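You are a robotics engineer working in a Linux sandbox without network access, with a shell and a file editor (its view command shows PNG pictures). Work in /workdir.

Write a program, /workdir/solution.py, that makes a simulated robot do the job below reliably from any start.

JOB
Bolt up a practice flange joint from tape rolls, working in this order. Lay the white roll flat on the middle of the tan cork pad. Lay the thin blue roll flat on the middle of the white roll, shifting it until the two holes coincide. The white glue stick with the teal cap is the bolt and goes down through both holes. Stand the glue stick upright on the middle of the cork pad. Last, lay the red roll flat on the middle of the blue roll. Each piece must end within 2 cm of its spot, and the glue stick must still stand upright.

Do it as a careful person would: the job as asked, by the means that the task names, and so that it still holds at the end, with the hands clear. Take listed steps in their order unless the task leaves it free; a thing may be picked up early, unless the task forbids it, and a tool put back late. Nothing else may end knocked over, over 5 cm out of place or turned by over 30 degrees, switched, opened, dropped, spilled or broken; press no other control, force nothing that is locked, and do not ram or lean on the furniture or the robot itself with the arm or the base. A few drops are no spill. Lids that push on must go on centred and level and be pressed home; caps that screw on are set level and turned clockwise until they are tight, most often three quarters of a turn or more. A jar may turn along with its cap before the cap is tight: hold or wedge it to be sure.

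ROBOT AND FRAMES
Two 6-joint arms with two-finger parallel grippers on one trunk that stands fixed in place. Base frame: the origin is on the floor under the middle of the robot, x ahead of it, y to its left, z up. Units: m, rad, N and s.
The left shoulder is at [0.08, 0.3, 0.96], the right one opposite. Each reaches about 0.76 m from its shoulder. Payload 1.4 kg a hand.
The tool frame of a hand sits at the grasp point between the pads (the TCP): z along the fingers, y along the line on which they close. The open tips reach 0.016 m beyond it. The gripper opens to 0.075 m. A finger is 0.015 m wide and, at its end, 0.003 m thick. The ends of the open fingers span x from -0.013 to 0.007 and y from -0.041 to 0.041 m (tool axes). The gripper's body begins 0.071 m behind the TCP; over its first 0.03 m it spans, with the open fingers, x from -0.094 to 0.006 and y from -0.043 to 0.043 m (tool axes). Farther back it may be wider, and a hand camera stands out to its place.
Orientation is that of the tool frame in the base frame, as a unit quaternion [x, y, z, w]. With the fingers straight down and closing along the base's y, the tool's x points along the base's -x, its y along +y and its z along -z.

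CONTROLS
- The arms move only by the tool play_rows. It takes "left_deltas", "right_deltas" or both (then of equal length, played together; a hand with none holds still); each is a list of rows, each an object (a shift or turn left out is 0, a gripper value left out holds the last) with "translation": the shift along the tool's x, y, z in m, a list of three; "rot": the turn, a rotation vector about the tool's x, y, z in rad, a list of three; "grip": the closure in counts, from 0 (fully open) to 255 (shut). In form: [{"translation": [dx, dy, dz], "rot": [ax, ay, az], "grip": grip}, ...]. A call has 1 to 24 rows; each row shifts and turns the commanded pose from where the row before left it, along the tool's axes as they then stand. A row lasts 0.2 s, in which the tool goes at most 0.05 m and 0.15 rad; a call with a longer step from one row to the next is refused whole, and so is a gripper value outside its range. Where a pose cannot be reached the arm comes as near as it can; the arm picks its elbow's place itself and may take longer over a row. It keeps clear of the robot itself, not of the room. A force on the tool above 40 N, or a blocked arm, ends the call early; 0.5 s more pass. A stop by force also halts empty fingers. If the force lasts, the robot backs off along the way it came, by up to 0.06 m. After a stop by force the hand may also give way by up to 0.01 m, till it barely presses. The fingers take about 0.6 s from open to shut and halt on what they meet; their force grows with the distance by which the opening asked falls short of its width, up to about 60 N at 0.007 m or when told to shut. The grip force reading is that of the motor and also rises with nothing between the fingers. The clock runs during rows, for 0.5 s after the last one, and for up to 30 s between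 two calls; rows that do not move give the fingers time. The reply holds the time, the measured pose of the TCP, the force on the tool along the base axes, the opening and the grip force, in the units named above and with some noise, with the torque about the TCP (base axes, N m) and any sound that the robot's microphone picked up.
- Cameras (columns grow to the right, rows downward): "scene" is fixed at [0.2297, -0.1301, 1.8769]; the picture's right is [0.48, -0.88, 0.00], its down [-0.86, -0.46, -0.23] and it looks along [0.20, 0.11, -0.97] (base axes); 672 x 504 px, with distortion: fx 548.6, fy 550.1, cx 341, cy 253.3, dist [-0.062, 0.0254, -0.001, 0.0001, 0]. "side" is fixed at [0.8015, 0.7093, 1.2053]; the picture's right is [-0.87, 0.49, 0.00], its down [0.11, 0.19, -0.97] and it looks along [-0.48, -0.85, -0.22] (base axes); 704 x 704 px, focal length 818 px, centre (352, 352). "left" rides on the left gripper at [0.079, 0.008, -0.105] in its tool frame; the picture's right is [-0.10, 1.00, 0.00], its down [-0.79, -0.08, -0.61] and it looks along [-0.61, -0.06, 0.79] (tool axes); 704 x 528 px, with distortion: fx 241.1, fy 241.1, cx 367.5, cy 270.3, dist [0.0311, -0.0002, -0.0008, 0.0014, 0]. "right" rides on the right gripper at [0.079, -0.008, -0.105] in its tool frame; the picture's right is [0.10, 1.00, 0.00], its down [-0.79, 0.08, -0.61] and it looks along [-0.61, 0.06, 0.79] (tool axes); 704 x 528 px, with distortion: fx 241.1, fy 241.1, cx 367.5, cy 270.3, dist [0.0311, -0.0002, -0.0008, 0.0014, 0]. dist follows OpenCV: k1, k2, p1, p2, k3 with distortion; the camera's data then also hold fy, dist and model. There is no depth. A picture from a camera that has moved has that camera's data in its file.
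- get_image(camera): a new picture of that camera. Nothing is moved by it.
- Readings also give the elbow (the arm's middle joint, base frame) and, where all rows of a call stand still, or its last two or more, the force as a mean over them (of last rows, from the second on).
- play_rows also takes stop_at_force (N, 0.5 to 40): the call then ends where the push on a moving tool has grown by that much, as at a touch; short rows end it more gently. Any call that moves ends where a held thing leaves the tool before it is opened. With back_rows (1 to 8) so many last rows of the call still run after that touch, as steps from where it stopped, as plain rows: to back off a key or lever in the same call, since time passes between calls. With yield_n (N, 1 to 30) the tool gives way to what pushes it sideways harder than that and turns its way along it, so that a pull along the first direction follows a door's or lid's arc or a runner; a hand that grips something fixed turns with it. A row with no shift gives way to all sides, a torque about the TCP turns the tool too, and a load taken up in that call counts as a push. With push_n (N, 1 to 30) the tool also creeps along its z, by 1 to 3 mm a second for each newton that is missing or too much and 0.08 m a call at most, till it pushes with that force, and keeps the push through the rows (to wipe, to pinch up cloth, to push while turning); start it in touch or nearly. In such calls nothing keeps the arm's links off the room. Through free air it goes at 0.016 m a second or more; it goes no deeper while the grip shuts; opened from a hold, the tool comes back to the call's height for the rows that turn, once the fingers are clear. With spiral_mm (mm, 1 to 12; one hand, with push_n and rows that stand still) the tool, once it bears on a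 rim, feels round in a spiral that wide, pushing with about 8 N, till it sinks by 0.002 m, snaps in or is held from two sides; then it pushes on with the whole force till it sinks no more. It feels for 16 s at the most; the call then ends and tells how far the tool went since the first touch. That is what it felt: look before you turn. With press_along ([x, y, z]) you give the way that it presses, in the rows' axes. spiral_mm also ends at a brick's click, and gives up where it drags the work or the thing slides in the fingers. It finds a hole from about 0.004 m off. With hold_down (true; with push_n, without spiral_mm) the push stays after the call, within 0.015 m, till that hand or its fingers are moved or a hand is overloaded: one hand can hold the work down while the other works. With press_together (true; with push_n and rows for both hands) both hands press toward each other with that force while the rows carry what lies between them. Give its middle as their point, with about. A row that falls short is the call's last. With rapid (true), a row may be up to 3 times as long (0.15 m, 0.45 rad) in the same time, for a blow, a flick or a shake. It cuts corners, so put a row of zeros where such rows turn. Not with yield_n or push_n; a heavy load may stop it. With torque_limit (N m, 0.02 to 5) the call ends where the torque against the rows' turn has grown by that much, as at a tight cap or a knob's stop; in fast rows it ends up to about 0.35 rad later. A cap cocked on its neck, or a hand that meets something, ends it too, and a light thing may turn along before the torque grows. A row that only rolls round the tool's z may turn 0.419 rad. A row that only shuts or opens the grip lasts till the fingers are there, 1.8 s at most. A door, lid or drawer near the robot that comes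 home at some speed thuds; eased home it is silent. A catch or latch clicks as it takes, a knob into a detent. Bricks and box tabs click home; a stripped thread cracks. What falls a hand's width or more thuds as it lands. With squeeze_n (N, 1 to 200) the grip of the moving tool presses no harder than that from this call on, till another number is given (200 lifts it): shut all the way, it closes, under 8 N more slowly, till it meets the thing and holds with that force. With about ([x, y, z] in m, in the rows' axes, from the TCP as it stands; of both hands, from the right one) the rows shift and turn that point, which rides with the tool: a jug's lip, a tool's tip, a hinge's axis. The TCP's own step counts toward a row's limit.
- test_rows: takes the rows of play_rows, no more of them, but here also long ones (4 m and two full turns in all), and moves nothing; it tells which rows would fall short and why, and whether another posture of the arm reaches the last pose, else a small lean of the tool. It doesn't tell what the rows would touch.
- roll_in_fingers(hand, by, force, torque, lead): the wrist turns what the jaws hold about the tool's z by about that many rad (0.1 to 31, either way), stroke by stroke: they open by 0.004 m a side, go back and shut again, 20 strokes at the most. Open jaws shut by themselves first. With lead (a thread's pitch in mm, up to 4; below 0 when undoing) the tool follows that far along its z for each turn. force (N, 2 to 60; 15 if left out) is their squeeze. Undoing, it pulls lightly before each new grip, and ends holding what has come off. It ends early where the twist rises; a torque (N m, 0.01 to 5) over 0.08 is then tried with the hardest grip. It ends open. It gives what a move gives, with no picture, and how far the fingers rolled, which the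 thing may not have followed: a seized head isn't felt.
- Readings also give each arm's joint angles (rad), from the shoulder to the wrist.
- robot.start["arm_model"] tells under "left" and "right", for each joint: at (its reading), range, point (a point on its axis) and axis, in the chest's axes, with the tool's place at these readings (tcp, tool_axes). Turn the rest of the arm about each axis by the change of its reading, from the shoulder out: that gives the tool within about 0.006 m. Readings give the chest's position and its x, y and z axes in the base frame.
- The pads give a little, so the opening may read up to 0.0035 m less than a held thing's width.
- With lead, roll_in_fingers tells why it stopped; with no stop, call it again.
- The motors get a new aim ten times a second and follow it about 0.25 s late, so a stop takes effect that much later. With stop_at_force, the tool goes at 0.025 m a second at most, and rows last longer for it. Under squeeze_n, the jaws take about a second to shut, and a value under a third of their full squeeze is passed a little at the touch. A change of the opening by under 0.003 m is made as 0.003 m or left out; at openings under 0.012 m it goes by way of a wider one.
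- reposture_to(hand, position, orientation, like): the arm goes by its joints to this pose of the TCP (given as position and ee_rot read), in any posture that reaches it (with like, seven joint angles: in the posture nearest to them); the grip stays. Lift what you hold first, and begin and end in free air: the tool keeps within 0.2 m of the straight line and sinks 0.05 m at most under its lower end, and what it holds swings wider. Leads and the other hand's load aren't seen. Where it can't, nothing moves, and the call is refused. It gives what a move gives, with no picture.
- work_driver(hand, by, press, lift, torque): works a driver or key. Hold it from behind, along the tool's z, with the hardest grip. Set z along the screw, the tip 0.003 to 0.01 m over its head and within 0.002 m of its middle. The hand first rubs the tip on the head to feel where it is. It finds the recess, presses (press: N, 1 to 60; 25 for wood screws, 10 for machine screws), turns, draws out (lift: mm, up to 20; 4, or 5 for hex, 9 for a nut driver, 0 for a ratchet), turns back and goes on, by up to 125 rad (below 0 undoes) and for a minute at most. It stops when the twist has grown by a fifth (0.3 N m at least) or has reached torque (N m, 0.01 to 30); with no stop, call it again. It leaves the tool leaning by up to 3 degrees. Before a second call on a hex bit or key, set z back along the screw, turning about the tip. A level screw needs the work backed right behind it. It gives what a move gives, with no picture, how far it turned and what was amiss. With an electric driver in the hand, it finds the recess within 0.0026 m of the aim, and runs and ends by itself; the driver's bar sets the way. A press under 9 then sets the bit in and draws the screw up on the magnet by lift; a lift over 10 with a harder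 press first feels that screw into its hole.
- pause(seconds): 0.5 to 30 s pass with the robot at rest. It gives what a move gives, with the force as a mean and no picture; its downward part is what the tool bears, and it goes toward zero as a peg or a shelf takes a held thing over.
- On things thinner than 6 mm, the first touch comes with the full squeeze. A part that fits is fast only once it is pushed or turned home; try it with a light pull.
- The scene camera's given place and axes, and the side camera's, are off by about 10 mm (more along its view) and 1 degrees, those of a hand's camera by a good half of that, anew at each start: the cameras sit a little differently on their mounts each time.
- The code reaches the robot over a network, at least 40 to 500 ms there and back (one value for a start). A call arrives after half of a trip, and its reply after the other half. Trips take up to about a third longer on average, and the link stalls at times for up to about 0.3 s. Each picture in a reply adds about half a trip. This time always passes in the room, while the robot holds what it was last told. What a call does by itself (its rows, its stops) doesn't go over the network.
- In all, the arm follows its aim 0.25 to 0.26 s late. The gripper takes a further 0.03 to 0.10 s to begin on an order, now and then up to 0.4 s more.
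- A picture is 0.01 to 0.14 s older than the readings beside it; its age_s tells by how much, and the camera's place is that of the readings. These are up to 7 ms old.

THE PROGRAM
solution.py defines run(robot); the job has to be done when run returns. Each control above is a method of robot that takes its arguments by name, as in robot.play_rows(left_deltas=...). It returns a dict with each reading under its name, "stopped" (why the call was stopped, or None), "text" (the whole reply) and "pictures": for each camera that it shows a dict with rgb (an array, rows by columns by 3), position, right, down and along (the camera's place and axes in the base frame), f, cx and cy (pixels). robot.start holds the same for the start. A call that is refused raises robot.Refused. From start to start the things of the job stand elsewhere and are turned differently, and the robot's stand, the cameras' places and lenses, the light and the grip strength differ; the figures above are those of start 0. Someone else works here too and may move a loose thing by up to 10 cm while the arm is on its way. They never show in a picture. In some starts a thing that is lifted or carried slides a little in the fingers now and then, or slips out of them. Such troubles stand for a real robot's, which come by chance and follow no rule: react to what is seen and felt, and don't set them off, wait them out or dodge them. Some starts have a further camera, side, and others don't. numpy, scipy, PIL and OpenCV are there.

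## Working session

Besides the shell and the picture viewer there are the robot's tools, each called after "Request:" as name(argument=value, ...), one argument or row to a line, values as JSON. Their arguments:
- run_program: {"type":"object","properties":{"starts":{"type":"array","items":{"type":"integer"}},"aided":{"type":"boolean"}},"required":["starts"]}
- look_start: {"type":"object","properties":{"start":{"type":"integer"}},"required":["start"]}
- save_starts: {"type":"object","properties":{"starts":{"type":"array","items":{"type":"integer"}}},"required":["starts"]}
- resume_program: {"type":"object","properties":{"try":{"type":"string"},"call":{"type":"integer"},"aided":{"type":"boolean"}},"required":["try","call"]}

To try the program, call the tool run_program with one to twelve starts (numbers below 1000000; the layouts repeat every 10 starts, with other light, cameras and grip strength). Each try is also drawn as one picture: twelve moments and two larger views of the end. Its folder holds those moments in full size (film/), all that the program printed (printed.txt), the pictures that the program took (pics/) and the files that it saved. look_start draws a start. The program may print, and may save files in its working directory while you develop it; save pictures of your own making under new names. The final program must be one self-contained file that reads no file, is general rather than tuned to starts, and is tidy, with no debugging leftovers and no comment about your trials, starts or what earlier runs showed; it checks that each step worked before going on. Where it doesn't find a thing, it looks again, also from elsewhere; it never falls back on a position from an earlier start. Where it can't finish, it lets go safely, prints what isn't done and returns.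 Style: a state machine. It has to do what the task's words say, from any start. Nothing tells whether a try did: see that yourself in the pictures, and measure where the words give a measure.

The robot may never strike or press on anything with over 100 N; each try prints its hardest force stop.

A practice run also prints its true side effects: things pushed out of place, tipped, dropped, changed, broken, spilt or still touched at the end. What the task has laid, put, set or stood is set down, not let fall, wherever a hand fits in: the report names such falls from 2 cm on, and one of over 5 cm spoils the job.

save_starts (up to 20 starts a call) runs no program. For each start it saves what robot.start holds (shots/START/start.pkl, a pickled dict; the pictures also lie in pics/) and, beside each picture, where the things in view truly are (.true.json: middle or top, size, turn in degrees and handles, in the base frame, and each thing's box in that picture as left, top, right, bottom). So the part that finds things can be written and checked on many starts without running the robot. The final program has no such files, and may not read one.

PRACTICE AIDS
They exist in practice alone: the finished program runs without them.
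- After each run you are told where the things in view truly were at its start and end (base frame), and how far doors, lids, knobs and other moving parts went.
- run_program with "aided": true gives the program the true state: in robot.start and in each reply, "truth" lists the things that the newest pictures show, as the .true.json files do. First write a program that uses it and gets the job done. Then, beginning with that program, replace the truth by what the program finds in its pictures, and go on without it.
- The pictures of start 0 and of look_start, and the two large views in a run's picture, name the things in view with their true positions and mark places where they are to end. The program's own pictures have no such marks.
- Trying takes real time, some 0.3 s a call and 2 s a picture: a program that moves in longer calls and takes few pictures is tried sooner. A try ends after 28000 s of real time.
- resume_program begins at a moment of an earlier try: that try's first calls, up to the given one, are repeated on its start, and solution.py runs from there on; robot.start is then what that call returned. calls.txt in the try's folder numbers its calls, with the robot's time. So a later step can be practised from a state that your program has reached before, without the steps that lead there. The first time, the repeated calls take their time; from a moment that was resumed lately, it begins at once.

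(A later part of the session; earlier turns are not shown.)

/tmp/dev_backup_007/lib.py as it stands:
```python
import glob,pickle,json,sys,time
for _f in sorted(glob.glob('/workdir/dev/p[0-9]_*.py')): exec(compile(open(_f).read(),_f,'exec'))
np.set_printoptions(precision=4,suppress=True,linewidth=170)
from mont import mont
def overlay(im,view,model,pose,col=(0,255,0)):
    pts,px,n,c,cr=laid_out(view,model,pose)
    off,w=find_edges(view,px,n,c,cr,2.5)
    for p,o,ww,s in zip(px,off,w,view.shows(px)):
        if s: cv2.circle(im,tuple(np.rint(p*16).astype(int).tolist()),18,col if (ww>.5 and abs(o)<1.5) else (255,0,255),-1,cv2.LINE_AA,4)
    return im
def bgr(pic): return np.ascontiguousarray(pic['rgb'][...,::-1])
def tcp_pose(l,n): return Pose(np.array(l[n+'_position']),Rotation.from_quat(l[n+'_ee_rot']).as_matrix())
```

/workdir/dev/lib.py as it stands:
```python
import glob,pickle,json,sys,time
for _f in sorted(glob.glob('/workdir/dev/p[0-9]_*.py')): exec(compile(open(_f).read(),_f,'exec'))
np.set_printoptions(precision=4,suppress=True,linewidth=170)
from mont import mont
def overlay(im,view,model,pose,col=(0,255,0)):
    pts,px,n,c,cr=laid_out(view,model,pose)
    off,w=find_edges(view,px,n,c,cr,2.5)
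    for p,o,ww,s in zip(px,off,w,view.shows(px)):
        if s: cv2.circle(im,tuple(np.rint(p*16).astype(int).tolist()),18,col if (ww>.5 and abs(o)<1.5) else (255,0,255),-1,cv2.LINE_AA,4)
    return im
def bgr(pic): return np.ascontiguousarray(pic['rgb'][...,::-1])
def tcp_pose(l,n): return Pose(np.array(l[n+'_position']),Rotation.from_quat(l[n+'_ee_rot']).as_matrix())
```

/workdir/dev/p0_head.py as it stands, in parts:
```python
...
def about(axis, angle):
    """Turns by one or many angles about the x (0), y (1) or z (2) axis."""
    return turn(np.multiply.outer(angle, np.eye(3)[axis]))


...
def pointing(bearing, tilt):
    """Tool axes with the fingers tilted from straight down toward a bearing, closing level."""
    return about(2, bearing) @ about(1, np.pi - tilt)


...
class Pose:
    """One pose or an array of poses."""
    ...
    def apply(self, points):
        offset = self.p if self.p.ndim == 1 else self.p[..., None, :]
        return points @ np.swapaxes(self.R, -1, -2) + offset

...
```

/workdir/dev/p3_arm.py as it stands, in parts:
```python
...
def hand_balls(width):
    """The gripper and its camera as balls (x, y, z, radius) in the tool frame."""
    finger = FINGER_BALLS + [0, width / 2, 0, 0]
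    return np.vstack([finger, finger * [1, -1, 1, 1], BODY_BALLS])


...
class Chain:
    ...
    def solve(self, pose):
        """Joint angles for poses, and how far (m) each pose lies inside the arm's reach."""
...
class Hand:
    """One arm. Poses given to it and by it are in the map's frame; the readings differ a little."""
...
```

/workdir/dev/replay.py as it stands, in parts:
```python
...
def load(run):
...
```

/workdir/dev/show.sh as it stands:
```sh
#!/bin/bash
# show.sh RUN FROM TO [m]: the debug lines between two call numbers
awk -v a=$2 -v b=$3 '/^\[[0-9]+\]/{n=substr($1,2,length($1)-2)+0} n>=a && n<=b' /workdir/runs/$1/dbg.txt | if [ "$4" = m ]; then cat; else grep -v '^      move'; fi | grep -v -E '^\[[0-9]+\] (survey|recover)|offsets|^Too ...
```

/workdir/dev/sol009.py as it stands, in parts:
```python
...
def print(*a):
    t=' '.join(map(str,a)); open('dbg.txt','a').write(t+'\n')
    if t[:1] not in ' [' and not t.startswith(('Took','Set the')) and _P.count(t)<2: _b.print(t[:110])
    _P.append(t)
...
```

Request:
run_program(
  starts=[22,23,24,25,26,27,28,29,30,31,32,33],
)

```text
start 22: the program ran to its end; ended at 256 s after 146 calls; force stops 0; side effects: none; picture: runs/012_start22/film.png
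truly, at the start (base frame, m): parcel tape roll middle [0.548, -0.228, 0.924], turned -84.0 degrees; cork pad middle [0.57, -0.055, 0.904], turned 21.0 degrees; masking tape middle [0.546, 0.103, 0.912], turned -25.0 degrees; glue stick middle [0.515, 0.234, 0.948], turned 90.0 degrees; parcel tape roll middle [0.779, -0.178, 0.924], turned 170.0 degrees; wax sponge middle [0.63, 0.246, 0.916]; care cards drawer middle [0.642, -0.56, 0.755], slid to 0.0 (shut 0.0, open 0.32); swing tags drawer middle [0.642, -0.02, 0.755], slid to 0.0 (shut 0.0, open 0.32); open wax tin middle [0.8, 0.21, 0.908], turned -180.0 degrees
truly, at the end (base frame, m): parcel tape roll middle [0.571, -0.054, 0.932], turned -55.0 degrees; cork pad middle [0.57, -0.055, 0.904], turned 21.0 degrees; masking tape middle [0.574, -0.054, 0.968], turned -44.0 degrees; glue stick middle [0.572, -0.055, 0.956], turned 67.0 degrees; parcel tape roll middle [0.575, -0.053, 1.005], turned -163.0 degrees; wax sponge middle [0.63, 0.246, 0.916]
truly, parts that move: care cards drawer slides from 0 (shut) to 320 (open) mm: 0 at the start, 0 to 0 on the way, 0 at the end; swing tags drawer slides from 0 (shut) to 320 (open) mm: 0 at the start, 0 to 0 on the way, 0 at the end
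Drew the red roll nearer.
The joint is done.

start 23: the program ran to its end; ended at 432 s after 270 calls; force stops 0; side effects: none; picture: runs/012_start23/film.png
truly, at the start (base frame, m): parcel tape roll middle [0.547, -0.286, 0.924], turned -84.0 degrees; cork pad middle [0.644, -0.109, 0.904], turned -84.0 degrees; masking tape middle [0.653, 0.066, 0.912], turned 155.0 degrees; glue stick middle [0.54, 0.02, 0.948], turned 16.0 degrees; parcel tape roll middle [0.815, -0.302, 0.924], turned -142.0 degrees; wax sponge middle [0.63, 0.211, 0.916]; swing tags drawer middle [0.642, 0.03, 0.755], slid to 0.0 (shut 0.0, open 0.32); open wax tin middle [0.8, 0.26, 0.908], turned -180.0 degrees; care cards drawer middle [0.642, -0.51, 0.755], slid to 0.0 (shut 0.0, open 0.32)
truly, at the end (base frame, m): parcel tape roll middle [0.649, -0.107, 0.932], turned -49.0 degrees; cork pad middle [0.644, -0.109, 0.904], turned -84.0 degrees; masking tape middle [0.652, -0.108, 0.968], turned 145.0 degrees; glue stick middle [0.648, -0.111, 0.956], turned -5.0 degrees; parcel tape roll middle [0.654, -0.107, 1.005], turned -111.0 degrees; wax sponge middle [0.63, 0.211, 0.916]
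truly, parts that move: swing tags drawer slides from 0 (shut) to 320 (open) mm: 0 at the start, 0 to 0 on the way, 0 at the end; care cards drawer slides from 0 (shut) to 320 (open) mm: 0 at the start, 0 to 0 on the way, 0 at the end; sensitivity dial turns from 0 (shut) to 70 (open) degrees: -0 at the start, -0 to -0 on the way, -0 at the end; needle detector switch turns from -7 (shut) to 7 (open) degrees: -7 at the start, -7 to -7 on the way, -7 at the end
Drew the blue roll nearer.
Trouble: the right arm stopped: stopped in row 4 (right hand): the held thing left the tool; the commanded pos
The blue roll has slipped out of the fingers.
Trouble: the glue stick is not over its place.
Drew the red roll nearer.
Trouble: the right arm stopped: stopped in row 7 (right hand): the held thing left the tool; the commanded pos
The red roll has slipped out of the fingers.
The joint is done.

start 24: the program ran to its end; ended at 254 s after 160 calls; force stops 0; side effects: none; picture: runs/012_start24/film.png
truly, at the start (base frame, m): parcel tape roll middle [0.586, -0.178, 0.924], turned 121.0 degrees; cork pad middle [0.601, 0.007, 0.904], turned 89.0 degrees; masking tape middle [0.663, 0.162, 0.912], turned -108.0 degrees; glue stick middle [0.561, 0.235, 0.948], turned -24.0 degrees; parcel tape roll middle [0.756, -0.242, 0.924], turned -137.0 degrees; wax sponge middle [0.68, 0.296, 0.916]; care cards drawer middle [0.692, -0.51, 0.755], slid to 0.0 (shut 0.0, open 0.32); swing tags drawer middle [0.692, 0.03, 0.755], slid to 0.0 (shut 0.0, open 0.32)
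truly, at the end (base frame, m): parcel tape roll middle [0.604, 0.008, 0.932], turned 153.0 degrees; cork pad middle [0.601, 0.007, 0.904], turned 89.0 degrees; masking tape middle [0.609, 0.005, 0.968], turned -139.0 degrees; glue stick middle [0.605, 0.003, 0.956], turned -44.0 degrees; parcel tape roll middle [0.61, 0.007, 1.005], turned -113.0 degrees
truly, parts that move: care cards drawer slides from 0 (shut) to 320 (open) mm: 0 at the start, 0 to 0 on the way, 0 at the end; swing tags drawer slides from 0 (shut) to 320 (open) mm: 0 at the start, 0 to 0 on the way, 0 at the end; sensitivity dial turns from 0 (shut) to 70 (open) degrees: -0 at the start, -0 to -0 on the way, -0 at the end
Trouble: the white roll is not where it was.
Drew the red roll nearer.
The joint is done.

start 25: the program ran to its end; ended at 272 s after 151 calls; force stops 0; side effects: none; picture: runs/012_start25/film.png
truly, at the start (base frame, m): parcel tape roll middle [0.55, -0.145, 0.924], turned -58.0 degrees; cork pad middle [0.527, 0.033, 0.904], turned 80.0 degrees; masking tape middle [0.592, 0.209, 0.912], turned 39.0 degrees; glue stick middle [0.557, 0.323, 0.948], turned 50.0 degrees; parcel tape roll middle [0.766, -0.136, 0.924], turned 151.0 degrees; wax sponge middle [0.661, 0.35, 0.916]; care cards drawer middle [0.642, -0.41, 0.755], slid to 0.0 (shut 0.0, open 0.32); swing tags drawer middle [0.642, 0.13, 0.755], slid to 0.0 (shut 0.0, open 0.32); open wax tin middle [0.8, 0.36, 0.908], turned -180.0 degrees
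truly, at the end (base frame, m): parcel tape roll middle [0.522, 0.032, 0.932], turned -29.0 degrees; cork pad middle [0.527, 0.033, 0.904], turned 80.0 degrees; masking tape middle [0.526, 0.031, 0.968], turned 8.0 degrees; glue stick middle [0.528, 0.03, 0.956], turned 15.0 degrees; parcel tape roll middle [0.526, 0.033, 1.005], turned 178.0 degrees; wax sponge middle [0.661, 0.35, 0.916]; care cards drawer middle [0.642, -0.41, 0.755], slid to 0.0 (shut 0.0, open 0.32)
truly, parts that move: care cards drawer slides from 0 (shut) to 320 (open) mm: 0 at the start, 0 to 0 on the way, 0 at the end; swing tags drawer slides from 0 (shut) to 320 (open) mm: 0 at the start, 0 to 0 on the way, 0 at the end; sensitivity dial turns from 0 (shut) to 70 (open) degrees: -0 at the start, -0 to -0 on the way, -0 at the end
Trouble: the white roll is not where it was.
Drew the red roll nearer.
The joint is done.

start 26: the program ran to its end; ended at 188 s after 127 calls; force stops 0; side effects: none; picture: runs/012_start26/film.png
truly, at the start (base frame, m): parcel tape roll middle [0.539, -0.287, 0.924], turned -3.0 degrees; cork pad middle [0.448, -0.092, 0.904], turned -112.0 degrees; masking tape middle [0.63, 0.0, 0.912], turned -143.0 degrees; glue stick middle [0.472, 0.225, 0.948], turned -177.0 degrees; parcel tape roll middle [0.692, -0.316, 0.924], turned -79.0 degrees; wax sponge middle [0.602, 0.2, 0.916]; care cards drawer middle [0.542, -0.56, 0.755], slid to 0.0 (shut 0.0, open 0.32); swing tags drawer middle [0.542, -0.02, 0.755], slid to 0.0 (shut 0.0, open 0.32); open wax tin middle [0.7, 0.21, 0.908], turned -180.0 degrees
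truly, at the end (base frame, m): parcel tape roll middle [0.45, -0.09, 0.932], turned 30.0 degrees; cork pad middle [0.448, -0.092, 0.904], turned -112.0 degrees; masking tape middle [0.453, -0.093, 0.968], turned -171.0 degrees; glue stick middle [0.455, -0.095, 0.956], turned 148.0 degrees; parcel tape roll middle [0.455, -0.092, 1.005], turned -61.0 degrees; care cards drawer middle [0.542, -0.56, 0.755], slid to 0.0 (shut 0.0, open 0.32); wax sponge middle [0.602, 0.2, 0.916]
truly, parts that move: care cards drawer slides from 0 (shut) to 320 (open) mm: 0 at the start, 0 to 0 on the way, 0 at the end; swing tags drawer slides from 0 (shut) to 320 (open) mm: 0 at the start, 0 to 0 on the way, 0 at the end; sensitivity dial turns from 0 (shut) to 70 (open) degrees: -0 at the start, -0 to -0 on the way, -0 at the end
The joint is done.

start 27: the program ran to its end; ended at 318 s after 184 calls; force stops 0; side effects: none; picture: runs/012_start27/film.png
truly, at the start (base frame, m): parcel tape roll middle [0.533, -0.199, 0.924], turned -6.0 degrees; cork pad middle [0.562, -0.018, 0.904], turned 175.0 degrees; masking tape middle [0.693, 0.178, 0.912], turned 84.0 degrees; glue stick middle [0.525, 0.192, 0.948], turned -176.0 degrees; parcel tape roll middle [0.802, -0.106, 0.924], turned -127.0 degrees; wax sponge middle [0.658, 0.3, 0.916]; care cards drawer middle [0.642, -0.46, 0.755], slid to 0.0 (shut 0.0, open 0.32); swing tags drawer middle [0.642, 0.08, 0.755], slid to 0.0 (shut 0.0, open 0.32); open wax tin middle [0.8, 0.31, 0.908], turned -180.0 degrees
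truly, at the end (base frame, m): parcel tape roll middle [0.564, -0.016, 0.932], turned 25.0 degrees; cork pad middle [0.562, -0.018, 0.904], turned 175.0 degrees; masking tape middle [0.568, -0.017, 0.968], turned 84.0 degrees; glue stick middle [0.568, -0.02, 0.956], turned 168.0 degrees; parcel tape roll middle [0.568, -0.017, 1.005], turned -130.0 degrees; wax sponge middle [0.658, 0.3, 0.916]
truly, parts that move: care cards drawer slides from 0 (shut) to 320 (open) mm: 0 at the start, 0 to 0 on the way, 0 at the end; swing tags drawer slides from 0 (shut) to 320 (open) mm: 0 at the start, 0 to 0 on the way, 0 at the end
Drew the red roll nearer.
Trouble: the right arm stopped: stopped in row 6 (right hand): the held thing left the tool; the commanded pos
The red roll has slipped out of the fingers.
The joint is done.

start 28: the program ran to its end; ended at 261 s after 152 calls; force stops 0; side effects: none; picture: runs/012_start28/film.png
truly, at the start (base frame, m): parcel tape roll middle [0.545, -0.218, 0.924], turned -57.0 degrees; cork pad middle [0.539, -0.062, 0.904], turned -95.0 degrees; masking tape middle [0.552, 0.094, 0.912], turned 59.0 degrees; glue stick middle [0.661, 0.173, 0.948], turned -53.0 degrees; parcel tape roll middle [0.701, -0.162, 0.924], turned 86.0 degrees; wax sponge middle [0.63, 0.26, 0.916]; care cards drawer middle [0.642, -0.41, 0.755], slid to 0.0 (shut 0.0, open 0.32); swing tags drawer middle [0.642, 0.13, 0.755], slid to 0.0 (shut 0.0, open 0.32); open wax tin middle [0.8, 0.36, 0.908], turned -180.0 degrees
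truly, at the end (base frame, m): parcel tape roll middle [0.54, -0.063, 0.932], turned -24.0 degrees; cork pad middle [0.539, -0.062, 0.904], turned -95.0 degrees; masking tape middle [0.543, -0.061, 0.968], turned 41.0 degrees; glue stick middle [0.542, -0.061, 0.956], turned -79.0 degrees; parcel tape roll middle [0.546, -0.059, 1.005], turned 78.0 degrees; wax sponge middle [0.63, 0.26, 0.916]
truly, parts that move: care cards drawer slides from 0 (shut) to 320 (open) mm: 0 at the start, 0 to 0 on the way, 0 at the end; swing tags drawer slides from 0 (shut) to 320 (open) mm: 0 at the start, 0 to 0 on the way, 0 at the end
Trouble: the white roll is not where it was.
The joint is done.

start 29: the program ran to its end; ended at 201 s after 120 calls; force stops 0; side effects: none; picture: runs/012_start29/film.png
truly, at the start (base frame, m): parcel tape roll middle [0.58, -0.184, 0.924], turned 180.0 degrees; cork pad middle [0.621, -0.025, 0.904], turned 174.0 degrees; masking tape middle [0.634, 0.104, 0.912], turned -91.0 degrees; glue stick middle [0.58, 0.218, 0.948], turned -74.0 degrees; parcel tape roll middle [0.813, -0.176, 0.924], turned -53.0 degrees; wax sponge middle [0.641, 0.3, 0.916]; care cards drawer middle [0.692, -0.46, 0.755], slid to 0.0 (shut 0.0, open 0.32); swing tags drawer middle [0.692, 0.08, 0.755], slid to 0.0 (shut 0.0, open 0.32)
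truly, at the end (base frame, m): parcel tape roll middle [0.624, -0.024, 0.932], turned 170.0 degrees; cork pad middle [0.621, -0.025, 0.904], turned 174.0 degrees; masking tape middle [0.63, -0.027, 0.968], turned -126.0 degrees; glue stick middle [0.624, -0.028, 0.956], turned -94.0 degrees; parcel tape roll middle [0.882, -0.161, 0.924], turned -46.0 degrees; wax sponge middle [0.641, 0.3, 0.916]
truly, parts that move: care cards drawer slides from 0 (shut) to 320 (open) mm: 0 at the start, 0 to 0 on the way, 0 at the end; swing tags drawer slides from 0 (shut) to 320 (open) mm: 0 at the start, 0 to 0 on the way, 0 at the end
Trouble: the red roll is not where it was.
Trouble: no way to bring the red roll to its place.
Trouble: no way to bring the red roll to its place.
Not in place: red roll.

start 30: the program ran to its end; ended at 204 s after 139 calls; force stops 0; side effects: none; picture: runs/012_start30/film.png
truly, at the start (base frame, m): parcel tape roll middle [0.433, -0.212, 0.924], turned 81.0 degrees; cork pad middle [0.469, -0.045, 0.904], turned -106.0 degrees; masking tape middle [0.617, 0.064, 0.912], turned -79.0 degrees; glue stick middle [0.42, 0.265, 0.948], turned -14.0 degrees; parcel tape roll middle [0.586, -0.268, 0.924], turned -98.0 degrees; wax sponge middle [0.53, 0.224, 0.916]; care cards drawer middle [0.542, -0.46, 0.755], slid to 0.0 (shut 0.0, open 0.32); swing tags drawer middle [0.542, 0.08, 0.755], slid to 0.0 (shut 0.0, open 0.32); open wax tin middle [0.7, 0.31, 0.908], turned -180.0 degrees
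truly, at the end (base frame, m): parcel tape roll middle [0.472, -0.045, 0.932], turned 107.0 degrees; cork pad middle [0.469, -0.045, 0.904], turned -106.0 degrees; masking tape middle [0.474, -0.045, 0.968], turned -105.0 degrees; glue stick middle [0.471, -0.045, 0.956], turned -49.0 degrees; parcel tape roll middle [0.475, -0.046, 1.005], turned -79.0 degrees; wax sponge middle [0.53, 0.224, 0.916]; care cards drawer middle [0.542, -0.46, 0.755], slid to 0.0 (shut 0.0, open 0.32)
truly, parts that move: care cards drawer slides from 0 (shut) to 320 (open) mm: 0 at the start, 0 to 0 on the way, 0 at the end; swing tags drawer slides from 0 (shut) to 320 (open) mm: 0 at the start, 0 to 0 on the way, 0 at the end; sensitivity dial turns from 0 (shut) to 70 (open) degrees: -0 at the start, -0 to -0 on the way, -0 at the end
The joint is done.

start 31: the program ran to its end; ended at 276 s after 176 calls; force stops 0; side effects: none; picture: runs/012_start31/film.png
truly, at the start (base frame, m): parcel tape roll middle [0.551, -0.145, 0.924], turned 171.0 degrees; cork pad middle [0.59, 0.01, 0.904], turned -165.0 degrees; masking tape middle [0.639, 0.17, 0.912], turned -163.0 degrees; glue stick middle [0.52, 0.155, 0.948], turned 139.0 degrees; parcel tape roll middle [0.754, -0.226, 0.924], turned 150.0 degrees; wax sponge middle [0.599, 0.3, 0.916]; care cards drawer middle [0.642, -0.46, 0.755], slid to 0.0 (shut 0.0, open 0.32); swing tags drawer middle [0.642, 0.08, 0.755], slid to 0.0 (shut 0.0, open 0.32); open wax tin middle [0.8, 0.31, 0.908], turned -180.0 degrees
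truly, at the end (base frame, m): parcel tape roll middle [0.595, 0.012, 0.932], turned -165.0 degrees; cork pad middle [0.59, 0.01, 0.904], turned -165.0 degrees; masking tape middle [0.597, 0.011, 0.968], turned 146.0 degrees; glue stick middle [0.593, 0.008, 0.956], turned 119.0 degrees; parcel tape roll middle [0.599, 0.01, 1.005], turned 172.0 degrees; wax sponge middle [0.599, 0.3, 0.916]
truly, parts that move: care cards drawer slides from 0 (shut) to 320 (open) mm: 0 at the start, 0 to 0 on the way, 0 at the end; swing tags drawer slides from 0 (shut) to 320 (open) mm: 0 at the start, 0 to 0 on the way, 0 at the end; sensitivity dial turns from 0 (shut) to 70 (open) degrees: -0 at the start, -0 to -0 on the way, -0 at the end
Trouble: the glue stick is not over its place.
The joint is done.

start 32: the program ran to its end; ended at 237 s after 147 calls; force stops 0; side effects: none; picture: runs/012_start32/film.png
truly, at the start (base frame, m): parcel tape roll middle [0.548, -0.228, 0.924], turned -84.0 degrees; cork pad middle [0.57, -0.055, 0.904], turned 21.0 degrees; masking tape middle [0.546, 0.103, 0.912], turned -25.0 degrees; glue stick middle [0.515, 0.234, 0.948], turned 90.0 degrees; parcel tape roll middle [0.779, -0.178, 0.924], turned 170.0 degrees; wax sponge middle [0.63, 0.246, 0.916]; care cards drawer middle [0.642, -0.56, 0.755], slid to 0.0 (shut 0.0, open 0.32); swing tags drawer middle [0.642, -0.02, 0.755], slid to 0.0 (shut 0.0, open 0.32); open wax tin middle [0.8, 0.21, 0.908], turned -180.0 degrees
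truly, at the end (base frame, m): parcel tape roll middle [0.573, -0.054, 0.932], turned -63.0 degrees; cork pad middle [0.57, -0.055, 0.904], turned 21.0 degrees; masking tape middle [0.576, -0.054, 0.968], turned -48.0 degrees; glue stick middle [0.572, -0.055, 0.956], turned 59.0 degrees; parcel tape roll middle [0.575, -0.053, 1.005], turned -153.0 degrees; wax sponge middle [0.63, 0.246, 0.916]
truly, parts that move: care cards drawer slides from 0 (shut) to 320 (open) mm: 0 at the start, 0 to 0 on the way, 0 at the end; swing tags drawer slides from 0 (shut) to 320 (open) mm: 0 at the start, 0 to 0 on the way, 0 at the end
Drew the red roll nearer.
The joint is done.

start 33: the program ran to its end; ended at 399 s after 209 calls; force stops 0; side effects: none; picture: runs/012_start33/film.png
truly, at the start (base frame, m): parcel tape roll middle [0.547, -0.286, 0.924], turned -84.0 degrees; cork pad middle [0.644, -0.109, 0.904], turned -84.0 degrees; masking tape middle [0.653, 0.066, 0.912], turned 155.0 degrees; glue stick middle [0.54, 0.02, 0.948], turned 16.0 degrees; parcel tape roll middle [0.815, -0.302, 0.924], turned -142.0 degrees; wax sponge middle [0.63, 0.211, 0.916]; swing tags drawer middle [0.642, 0.03, 0.755], slid to 0.0 (shut 0.0, open 0.32); open wax tin middle [0.8, 0.26, 0.908], turned -180.0 degrees; care cards drawer middle [0.642, -0.51, 0.755], slid to 0.0 (shut 0.0, open 0.32)
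truly, at the end (base frame, m): parcel tape roll middle [0.647, -0.11, 0.932], turned -48.0 degrees; cork pad middle [0.644, -0.109, 0.904], turned -84.0 degrees; masking tape middle [0.649, -0.107, 0.968], turned 155.0 degrees; glue stick middle [0.647, -0.108, 0.956], turned 1.0 degrees; parcel tape roll middle [0.651, -0.105, 1.005], turned -135.0 degrees; wax sponge middle [0.63, 0.211, 0.916]
truly, parts that move: swing tags drawer slides from 0 (shut) to 320 (open) mm: 0 at the start, 0 to 0 on the way, 0 at the end; care cards drawer slides from 0 (shut) to 320 (open) mm: 0 at the start, 0 to 0 on the way, 0 at the end; sensitivity dial turns from 0 (shut) to 70 (open) degrees: -0 at the start, -0 to -0 on the way, -0 at the end
Drew the blue roll nearer.
Trouble: the glue stick is not over its place.
Drew the red roll nearer.
Drew the red roll nearer.
The joint is done.
```

View /workdir/runs/012_start29/film.png

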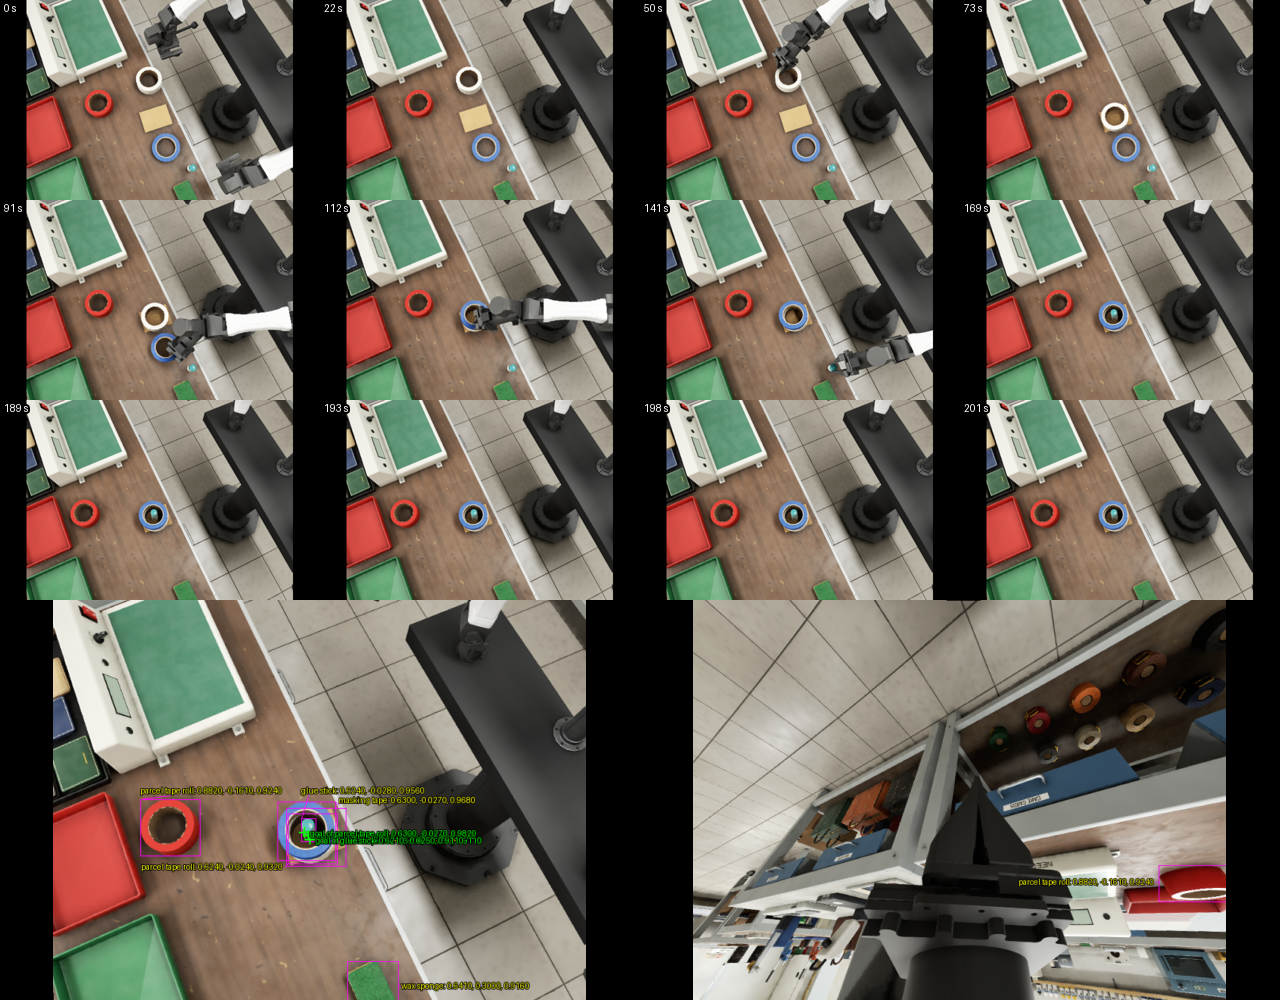

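```bash
cd /workdir/dev; ./show.sh 012_start29 95 108; echo; for s in 23 31 33; do echo == $s; grep -B22 -A8 'not over its' ../runs/012_start$s/dbg.txt | cut -c1-200; done
```

```text
    ov28 map {'red': [808, -184, 924], 'pad': [615, -31, 904], 'white': [621, -29, 932], 'blue': [625, -33, 968], 'stick': [618, -34, 956]} miss {'white': 5.6, 'blue': 6.2, 'stick': 4.2}
[99] drag red right cost 14.44 tilt 66 off -0 roll -66 slack 2 goal [ 689 -203  924]
    ov29 T red 0.24/118 s12 ** [ 8  2 20] | pad 0.00/0 s0 ** | white 0.00/0 s0 ** do [0 0 0] [0. 0. 0.]
Trouble: the red roll is not where it was.
    ov30 map {'pad': [615, -31, 904], 'white': [621, -29, 932], 'blue': [625, -33, 968], 'stick': [619, -35, 956], 'red': [877, -169, 924]} miss {'white': 5.6, 'blue': 6.1, 'stick': 4.6}
Trouble: no way to bring the red roll to its place.
    ov31 map {'pad': [615, -31, 904], 'white': [621, -29, 932], 'blue': [625, -33, 968], 'stick': [619, -35, 956], 'red': [877, -169, 924]} miss {'white': 5.6, 'blue': 6.2, 'stick': 4.9}
Trouble: no way to bring the red roll to its place.
    ov32 map {'pad': [615, -31, 904], 'white': [621, -29, 932], 'blue': [625, -33, 968], 'stick': [619, -35, 956], 'red': [877, -169, 924]} miss {'white': 5.6, 'blue': 6.2, 'stick': 5.1}
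Trouble: no way to bring the red roll to its place.
    ov33 map {'pad': [615, -31, 904], 'white': [621, -29, 932], 'blue': [625, -33, 968], 'stick': [619, -35, 956], 'red': [877, -169, 924]} miss {'white': 5.6, 'blue': 6.2, 'stick': 5.3}
Trouble: no way to bring the red roll to its place.

== 23
Set the blue roll down.
    offsets [([-28, 24, 9], [-1.9, -4.5, 1.7])] cpu 3
[130] survey
    ov35 map {'red': [789, -284, 924], 'pad': [620, -88, 904], 'white': [625, -85, 932], 'stick': [525, 24, 948], 'blue': [627, -87, 968]} miss {'white': 5.7, 'blue': 3.3}
[132] pick stick right cost 2.14 tilt 65 off -1 roll 0 slack 110 goal [620 -88 956]
    ov36 T stick 0.94/81 s0 [ 0 -1  0] | blue 0.91/80 s1 | white 0.85/55 s0 do [-2  1  1] [-0.3 -0.1 -1. ]
      move 2 calls err [0 0 0] [-0.  -0.2  0.2] w 0.0456 droop [-1  1 -5 13 -1 -2]
    ov37 T stick 0.95/86 s0 [ 1 -1  0] | blue 0.88/75 s0 | white 0.93/50 s0 do [0 1 0] [ 0.  -0.   0.1]
      move 4 calls err [0 0 3] [ 0.1 -0.3  0.1] w 0.0456 droop [ 2  0 -7  2 -3  0]
    ov38 T stick 0.82/86 s0 [-1  1  0] | white 0.96/54 s0 | blue 0.99/51 s0 do [ 0 -2  0] [-0.   0.   0.2]
      move 1 calls err [-3  0 -3] [-0.3  0.5 -0.1] w 0.0234 droop [ -2   2 -14  -2   2  -3]
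    ov held stick 0.93/71 s0 [ 1 -1  2] [ 1.1  1.4 -0. ] w 0.0234
Took the glue stick with the right hand.
    offsets [([-29, 25, 10], [-2.1, -4.6, 1.0])] cpu 2
[146] survey
    ov39 map {'red': [789, -284, 924], 'pad': [620, -88, 904], 'white': [625, -85, 932], 'blue': [627, -87, 968]} miss {'white': 5.7, 'blue': 3.5}
[147] place stick right cost 1.03 tilt 66 off 2 roll -2 slack 71 goal [620 -88 957]
    ov held stick 0.88/71 s0 [0 0 0] [-0.3  0.7  0. ] w 0.0234
    ov40 T blue 0.88/70 s0 [0 0 0] | red 0.93/48 s0 | white 0.24/14 s0 ** do [-1 -2  2] [-0.6  0.6 -0.2]
      move 3 calls err [ 1  0 -1] [-0.2  0.  -0. ] w 0.0234 droop [  0 -15   2  -2  -1   2]
    ov held stick 0.75/17 s0 [10  5  4] [  7.4 -14.4   0. ] w 0.0234
    ov41 T blue 0.97/64 s0 [0 1 0] | white 0.81/54 s0 | pad 0.96/32 s0 do [ 0 -1  0] [-0.1 -0.1  0.1]
Trouble: the glue stick is not over its place.
[153] recover
      move 1 calls err [-4 -1  4] [ 0.5 -0.2 -0.1] w 0.0234 droop [  1   7 -23   6  -3  -5]
[155] survey
    ov42 map {'red': [789, -284, 924], 'pad': [620, -88, 904], 'white': [625, -85, 932], 'blue': [628, -87, 969]} miss {'white': 5.7, 'blue': 3.4}
[156] place stick right cost 5.62 tilt 51 off -2 roll -4 slack 103 goal [ 520 -100  949]
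    ov43 held stick 0.81/72 s3 [-10  -7  -1] [-6.8 10.5 -0.1] w 0.0234
    ov44 red 0.93/100 s1 | white 0.83/51 s0 | blue 0.87/50 s0 do [ 1  2 -1] [0.5 0.3 0.4]
      move 2 calls err [ 0  0 -1] [ 0.1 -0.  -0.1] w 0.0234 droop [ -1  -3 -11  -1  -3  -5]
== 31
Set the blue roll down.
    offsets [([-7, 0, 2], [0.1, -1.0, -0.4])] cpu 2
[75] survey
    ov19 map {'red': [752, -224, 924], 'stick': [518, 157, 948], 'pad': [588, 12, 904], 'white': [593, 13, 932], 'blue': [596, 12, 968]} miss {'white': 4.6, 'blue': 3.0}
[77] pick stick left cost 1.88 tilt 65 off 2 roll 0 slack 194 goal [588  12 956]
    ov20 T stick 0.76/78 s0 [0 0 0] | white 0.87/75 s0 | blue 0.93/73 s0 do [-1  2  2] [-0.1 -0.5  0.4]
      move 1 calls err [ 0  1 -2] [ 0.1  0.3 -0.1] w 0.0462 droop [-1  0 -3 -6  6  0]
    ov21 T stick 0.80/79 s0 [0 1 0] | white 0.87/75 s1 | blue 0.95/74 s0 do [ 0 -1  0] [-0.1 -0.1 -0.1]
      move 1 calls err [1 1 0] [-0.1  0.   0.2] w 0.0462 droop [-5 -2 -2 -4  8  1]
    ov22 T stick 0.96/86 s0 [0 0 0] | white 0.91/78 s0 | blue 0.99/68 s0 do [0 0 0] [-0.   0.  -0.1]
      move 1 calls err [ 0 -1  1] [ 0.2  0.  -0. ] w 0.0235 droop [ -1  -2   3 -10   3  -1]
    ov held stick 0.84/68 s0 [0 1 1] [-0.3  0.5  0. ] w 0.0235
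Took the glue stick with the left hand.
    offsets [([-7, 1, 4], [-0.1, -1.5, -0.2])] cpu 2
[87] survey
    ov23 map {'red': [752, -224, 924], 'pad': [588, 12, 904], 'white': [593, 13, 932], 'blue': [596, 13, 968]} miss {'white': 4.6, 'blue': 3.1}
[88] place stick left cost 1.54 tilt 65 off -1 roll 0 slack 83 goal [588  12 957]
    ov held stick 0.88/69 s0 [0 0 0] [-0.1  0.3  0. ] w 0.0235
    ov24 T blue 0.91/63 s0 [0 0 0] | red 0.84/99 s0 | white 0.44/17 s0 ** do [ 1  1 -2] [ 0.3  0.4 -0.1]
      move 1 calls err [-1  1 -1] [-0.1 -0.1  0.4] w 0.0235 droop [  2   2 -11  -2  -2   2]
    ov held stick 0.70/17 s0 [ 9 -6  4] [ -9.5 -14.6   0. ] w 0.0235
    ov25 T blue 0.97/63 s0 [ 0 -1  0] | white 0.85/49 s0 | pad 1.00/20 s0 do [0 1 0] [-0.  0.  0.]
Trouble: the glue stick is not over its place.
[92] recover
      move 1 calls err [2 0 0] [-0.1  0.1 -0.1] w 0.0235 droop [  0  -7   5 -10   2   2]
[94] survey
    ov26 map {'red': [752, -224, 924], 'pad': [588, 12, 904], 'white': [593, 13, 932], 'blue': [596, 12, 969]} miss {'white': 4.6, 'blue': 3.0}
[95] place stick left cost 5.39 tilt 48 off 0 roll 2 slack 104 goal [560 220 949]
    ov27 held stick 0.80/67 s4 [-13   4  -2] [ 4.  12.8  0.1] w 0.0232
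    ov28 blue 0.92/85 s0 | white 0.93/74 s0 | pad 0.78/21 s0 do [1 0 1] [-0.1 -0.2  0.2]
      move 1 calls err [-1  1 -1] [-0.1  0.8  0.2] w 0.0232 droop [  1  -2   1 -19   2   0]
== 33
Set the blue roll down.
    offsets [([6, 2, 7], [-1.7, -4.8, 2.2])] cpu 3
[87] survey
    ov24 map {'red': [822, -302, 924], 'stick': [549, 21, 948], 'pad': [652, -109, 904], 'white': [655, -108, 932], 'blue': [657, -107, 968]} miss {'white': 2.7, 'blue': 3.0}
[89] pick stick right cost 2.17 tilt 65 off 2 roll -0 slack 107 goal [ 652 -109  956]
    ov25 T stick 0.94/73 s0 [0 0 0] | blue 0.94/57 s0 | white 0.86/28 s0 do [-1  1  1] [-0.3 -0.1 -0.5]
      move 1 calls err [0 0 3] [ 0.2 -0.3  0.2] w 0.0455 droop [-3  2  1 -3 -1 -3]
    ov26 T stick 0.90/71 s0 [ 0 -1  0] | blue 0.94/53 s0 | white 0.87/26 s1 do [-1  2  0] [0.1 0.  0.1]
      move 2 calls err [ 0 -1  0] [-0.1 -0.1 -0.1] w 0.0455 droop [ 0  3 -8  2 -1  3]
    ov27 T stick 0.80/86 s0 [0 1 0] | white 0.77/39 s0 | blue 0.94/38 s0 do [0 0 0] [ 0.1 -0.1  0.2]
      move 1 calls err [ 1 -1 -3] [-0.4  0.7 -0.3] w 0.0236 droop [  1  -6   4 -15   1   0]
    ov held stick 0.93/70 s0 [1 0 0] [ 0.8  1.1 -0. ] w 0.0236
Took the glue stick with the right hand.
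    offsets [([4, 4, 9], [-1.8, -4.8, 2.0])] cpu 2
[100] survey
    ov28 map {'red': [822, -302, 924], 'pad': [652, -109, 904], 'white': [655, -108, 932], 'blue': [657, -107, 968]} miss {'white': 2.7, 'blue': 2.9}
[101] place stick right cost 1.36 tilt 65 off 2 roll -1 slack 68 goal [ 652 -109  956]
    ov held stick 0.85/70 s0 [0 0 0] [0.3 0.5 0. ] w 0.0236
    ov29 T blue 0.96/50 s0 [0 0 0] | red 0.94/45 s0 | white 0.35/12 s0 ** do [ 0 -4  1] [-0.6  0.7 -0.3]
      move 1 calls err [-1  0 -1] [-0.  -0.  -0.3] w 0.0236 droop [-1 -2 -9 -3 -1  0]
    ov held stick 0.73/16 s0 [12  7  3] [  8.6 -18.    0. ] w 0.0236
    ov30 T blue 0.99/66 s0 [0 0 0] | white 0.82/48 s0 | red 0.99/51 s0 do [0 0 0] [-0.   0.1 -0. ]
Trouble: the glue stick is not over its place.
[106] recover
      move 1 calls err [ 1 -1  0] [ 0.  -0.2  0. ] w 0.0236 droop [  0  -1 -14   4  -2   1]
[108] survey
    ov31 map {'red': [822, -302, 924], 'pad': [652, -109, 904], 'white': [655, -108, 932], 'blue': [657, -106, 968]} miss {'white': 2.7, 'blue': 3.2}
[109] place stick right cost 5.56 tilt 46 off -1 roll -4 slack 89 goal [ 560 -180  949]
    ov32 held stick 0.87/70 s6 [-15  -7   3] [-6.8 15.3  0. ] w 0.0236
    ov33 red 0.91/111 s1 | blue 0.89/49 s0 | white 0.97/39 s0 do [ 1  2 -2] [0.3 0.6 0.8]
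      move 2 calls err [1 1 2] [ 0.1 -0.6 -0.1] w 0.0236 droop [  3   3 -11   3  -2   2]
```

```bash
cd /workdir/dev; grep -h ' held ' ../runs/01[12]*/dbg.txt | awk '{for(i=1;i<=NF;i++) if($i=="held"){split($(i+2),a,"/"); print $(i+1), int(a[2]/10)*10}}' | sort | uniq -c; cat t_plan.py; cat > /tmp/r.py <<'E'
import sys; sys.path.insert(0,'/workdir/dev')
from lib import *
d=pickle.load(open('/workdir/shots/9/start.pkl','rb'))
class R: start=d
h=Hand(R,'right'); c=h.chain; print(c.links,c.out,c.base,c.wrist)
balls=hand_balls(0.0)
for ztip in (.948,.940,.93):
  print('z',ztip)
  for roll in (0,30,60,90,115):
    line=''
    for tilt in (55,60,65,70,75,80,85,90):
        Rm=pointing(0.0,np.radians(tilt))@about(2,np.radians(roll)); r=np.arange(.6,.9,.001)
        tips=np.column_stack([c.base[0]+r,np.full(len(r),c.base[1]),np.full(len(r),ztip)])
        P=Pose(tips-Rm@[0.0062,0,.016],np.broadcast_to(Rm,(len(r),3,3))); s=c.solve(P)[1]
        low=(P[0].apply(balls[:,:3])[:,2]-balls[:,3]).min()-.9
        line+=f' {tilt}: {r[s>0].max() if (s>0).any() else 0:.3f} ({low*1e3:4.0f})'
    print(' roll',roll,line)
E
python3 /tmp/r.py
```

```text
     57 blue 50
     12 blue 60
      4 blue 80
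     15 red 50
     56 red 60
      4 red 80
      4 stick 0
     14 stick 10
      5 stick 20
     25 stick 60
     49 stick 70
      8 thing 0
      1 up. 0
      3 white 100
      4 white 50
     45 white 60
      3 white 70
     11 white 80
      4 white 90
from lib import *
from base import things
class R: pass
def world(s):
    d=pickle.load(open(f'../shots/{s}/start.pkl','rb')); r=R(); r.start=d
    T=things({'truth':json.load(open(f'../shots/{s}/pics/000_scene.true.json'))}); T['stick']=T.pop('glue')
    p=d['pictures']['scene']; cam=camera_pose(p); v=View(p,cam); b=Bench()
    cam=overhead_pose(p); v=View(p,cam); f=b.find(v,'white'); v=View(p,cam.shifted(T['white']-f.p))
    b.parts={k:Pose(c,np.eye(3)) for k,c in T.items()}; b.parts['pad']=b.find(v,'pad')
    hands=[Hand(r,n) for n in('left','right')]
    for h in hands: h.doubt*=0.01; h.hide_in(v)
    b.map_things(v)
    return b,hands
def desc(p):
    if p is None: return 'NONE'
    z=p.tool.axis; rad=p.tool.p-p.hand.shoulder
    return f"{p.hand.side[0]} cost {p.cost:.2f} tilt {np.degrees(np.arccos(-z[2])):.0f} off {np.degrees(np.arctan2(z[1],z[0])-np.arctan2(rad[1],rad[0])):.0f} roll {np.degrees(np.arcsin(p.tool.R[2,1])):.0f} slack {p.hand.slack(p.tool)*1e3:.0f} goal {p.goal.p[:2].round(3)}"
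if __name__=='__main__':
  for s in map(int,sys.argv[1:]):
    b,hands=world(s); h=hands[0]
    for name in STEPS:
        for it in range(3):
            t0=time.time(); p=next_move(b,hands,name); kind='none' if p is None else 'WAY '+p.name if p.name!=name else 'drag' if p.dragged else 'direct' if apart(p.goal.p,b.seat(name).p)<.001 else 'relay'
            print(s,name,kind,desc(p),round(time.time()-t0,1))
            if p is None: break
            b.parts[p.name]=p.goal
            if kind=='direct': break
[0.264  0.2522 0.074 ] 0.020000249998437525 [ 0.0599 -0.2999  0.96  ] [-0.044  -0.     -0.1663]
z 0.948
 roll 0  55: 0.683 (  39) 60: 0.704 (  26) 65: 0.724 (  13) 70: 0.741 (   0) 75: 0.757 ( -12) 80: 0.770 ( -25) 85: 0.780 ( -36) 90: 0.788 ( -48)
 roll 30  55: 0.688 (  47) 60: 0.709 (  35) 65: 0.728 (  22) 70: 0.745 (  10) 75: 0.759 (  -2) 80: 0.771 ( -14) 85: 0.781 ( -26) 90: 0.787 ( -38)
 roll 60  55: 0.702 (  47) 60: 0.722 (  46) 65: 0.739 (  46) 70: 0.754 (  36) 75: 0.766 (  25) 80: 0.776 (  13) 85: 0.783 (   2) 90: 0.787 (  -9)
 roll 90  55: 0.722 (  44) 60: 0.739 (  43) 65: 0.754 (  43) 70: 0.766 (  38) 75: 0.775 (  29) 80: 0.782 (  20) 85: 0.786 (  11) 90: 0.787 (   2)
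 roll 115  55: 0.739 (  39) 60: 0.754 (  28) 65: 0.766 (  18) 70: 0.776 (   8) 75: 0.783 (  -2) 80: 0.787 ( -12) 85: 0.788 ( -22) 90: 0.786 ( -31)
z 0.94
 roll 0  55: 0.686 (  31) 60: 0.707 (  18) 65: 0.726 (   5) 70: 0.743 (  -8) 75: 0.758 ( -20) 80: 0.771 ( -33) 85: 0.781 ( -44) 90: 0.788 ( -56)
 roll 30  55: 0.691 (  39) 60: 0.711 (  27) 65: 0.730 (  14) 70: 0.747 (   2) 75: 0.761 ( -10) 80: 0.773 ( -22) 85: 0.782 ( -34) 90: 0.788 ( -46)
 roll 60  55: 0.705 (  39) 60: 0.724 (  38) 65: 0.741 (  38) 70: 0.755 (  28) 75: 0.767 (  17) 80: 0.777 (   5) 85: 0.784 (  -6) 90: 0.787 ( -17)
 roll 90  55: 0.724 (  36) 60: 0.741 (  35) 65: 0.755 (  35) 70: 0.767 (  30) 75: 0.776 (  21) 80: 0.782 (  12) 85: 0.786 (   3) 90: 0.787 (  -6)
 roll 115  55: 0.741 (  31) 60: 0.756 (  20) 65: 0.767 (  10) 70: 0.777 (  -0) 75: 0.783 ( -10) 80: 0.787 ( -20) 85: 0.788 ( -30) 90: 0.786 ( -39)
z 0.93
 roll 0  55: 0.689 (  21) 60: 0.710 (   8) 65: 0.729 (  -5) 70: 0.746 ( -18) 75: 0.760 ( -30) 80: 0.772 ( -43) 85: 0.782 ( -54) 90: 0.789 ( -66)
 roll 30  55: 0.694 (  29) 60: 0.714 (  17) 65: 0.732 (   4) 70: 0.749 (  -8) 75: 0.762 ( -20) 80: 0.774 ( -32) 85: 0.782 ( -44) 90: 0.788 ( -56)
 roll 60  55: 0.708 (  29) 60: 0.726 (  28) 65: 0.743 (  28) 70: 0.757 (  18) 75: 0.769 (   7) 80: 0.778 (  -5) 85: 0.784 ( -16) 90: 0.787 ( -27)
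 roll 90  55: 0.727 (  26) 60: 0.743 (  25) 65: 0.757 (  25) 70: 0.768 (  20) 75: 0.777 (  11) 80: 0.783 (   2) 85: 0.786 (  -7) 90: 0.786 ( -16)
 roll 115  55: 0.743 (  21) 60: 0.757 (  10) 65: 0.769 (  -0) 70: 0.778 ( -10) 75: 0.784 ( -20) 80: 0.787 ( -30) 85: 0.787 ( -40) 90: 0.785 ( -49)
```

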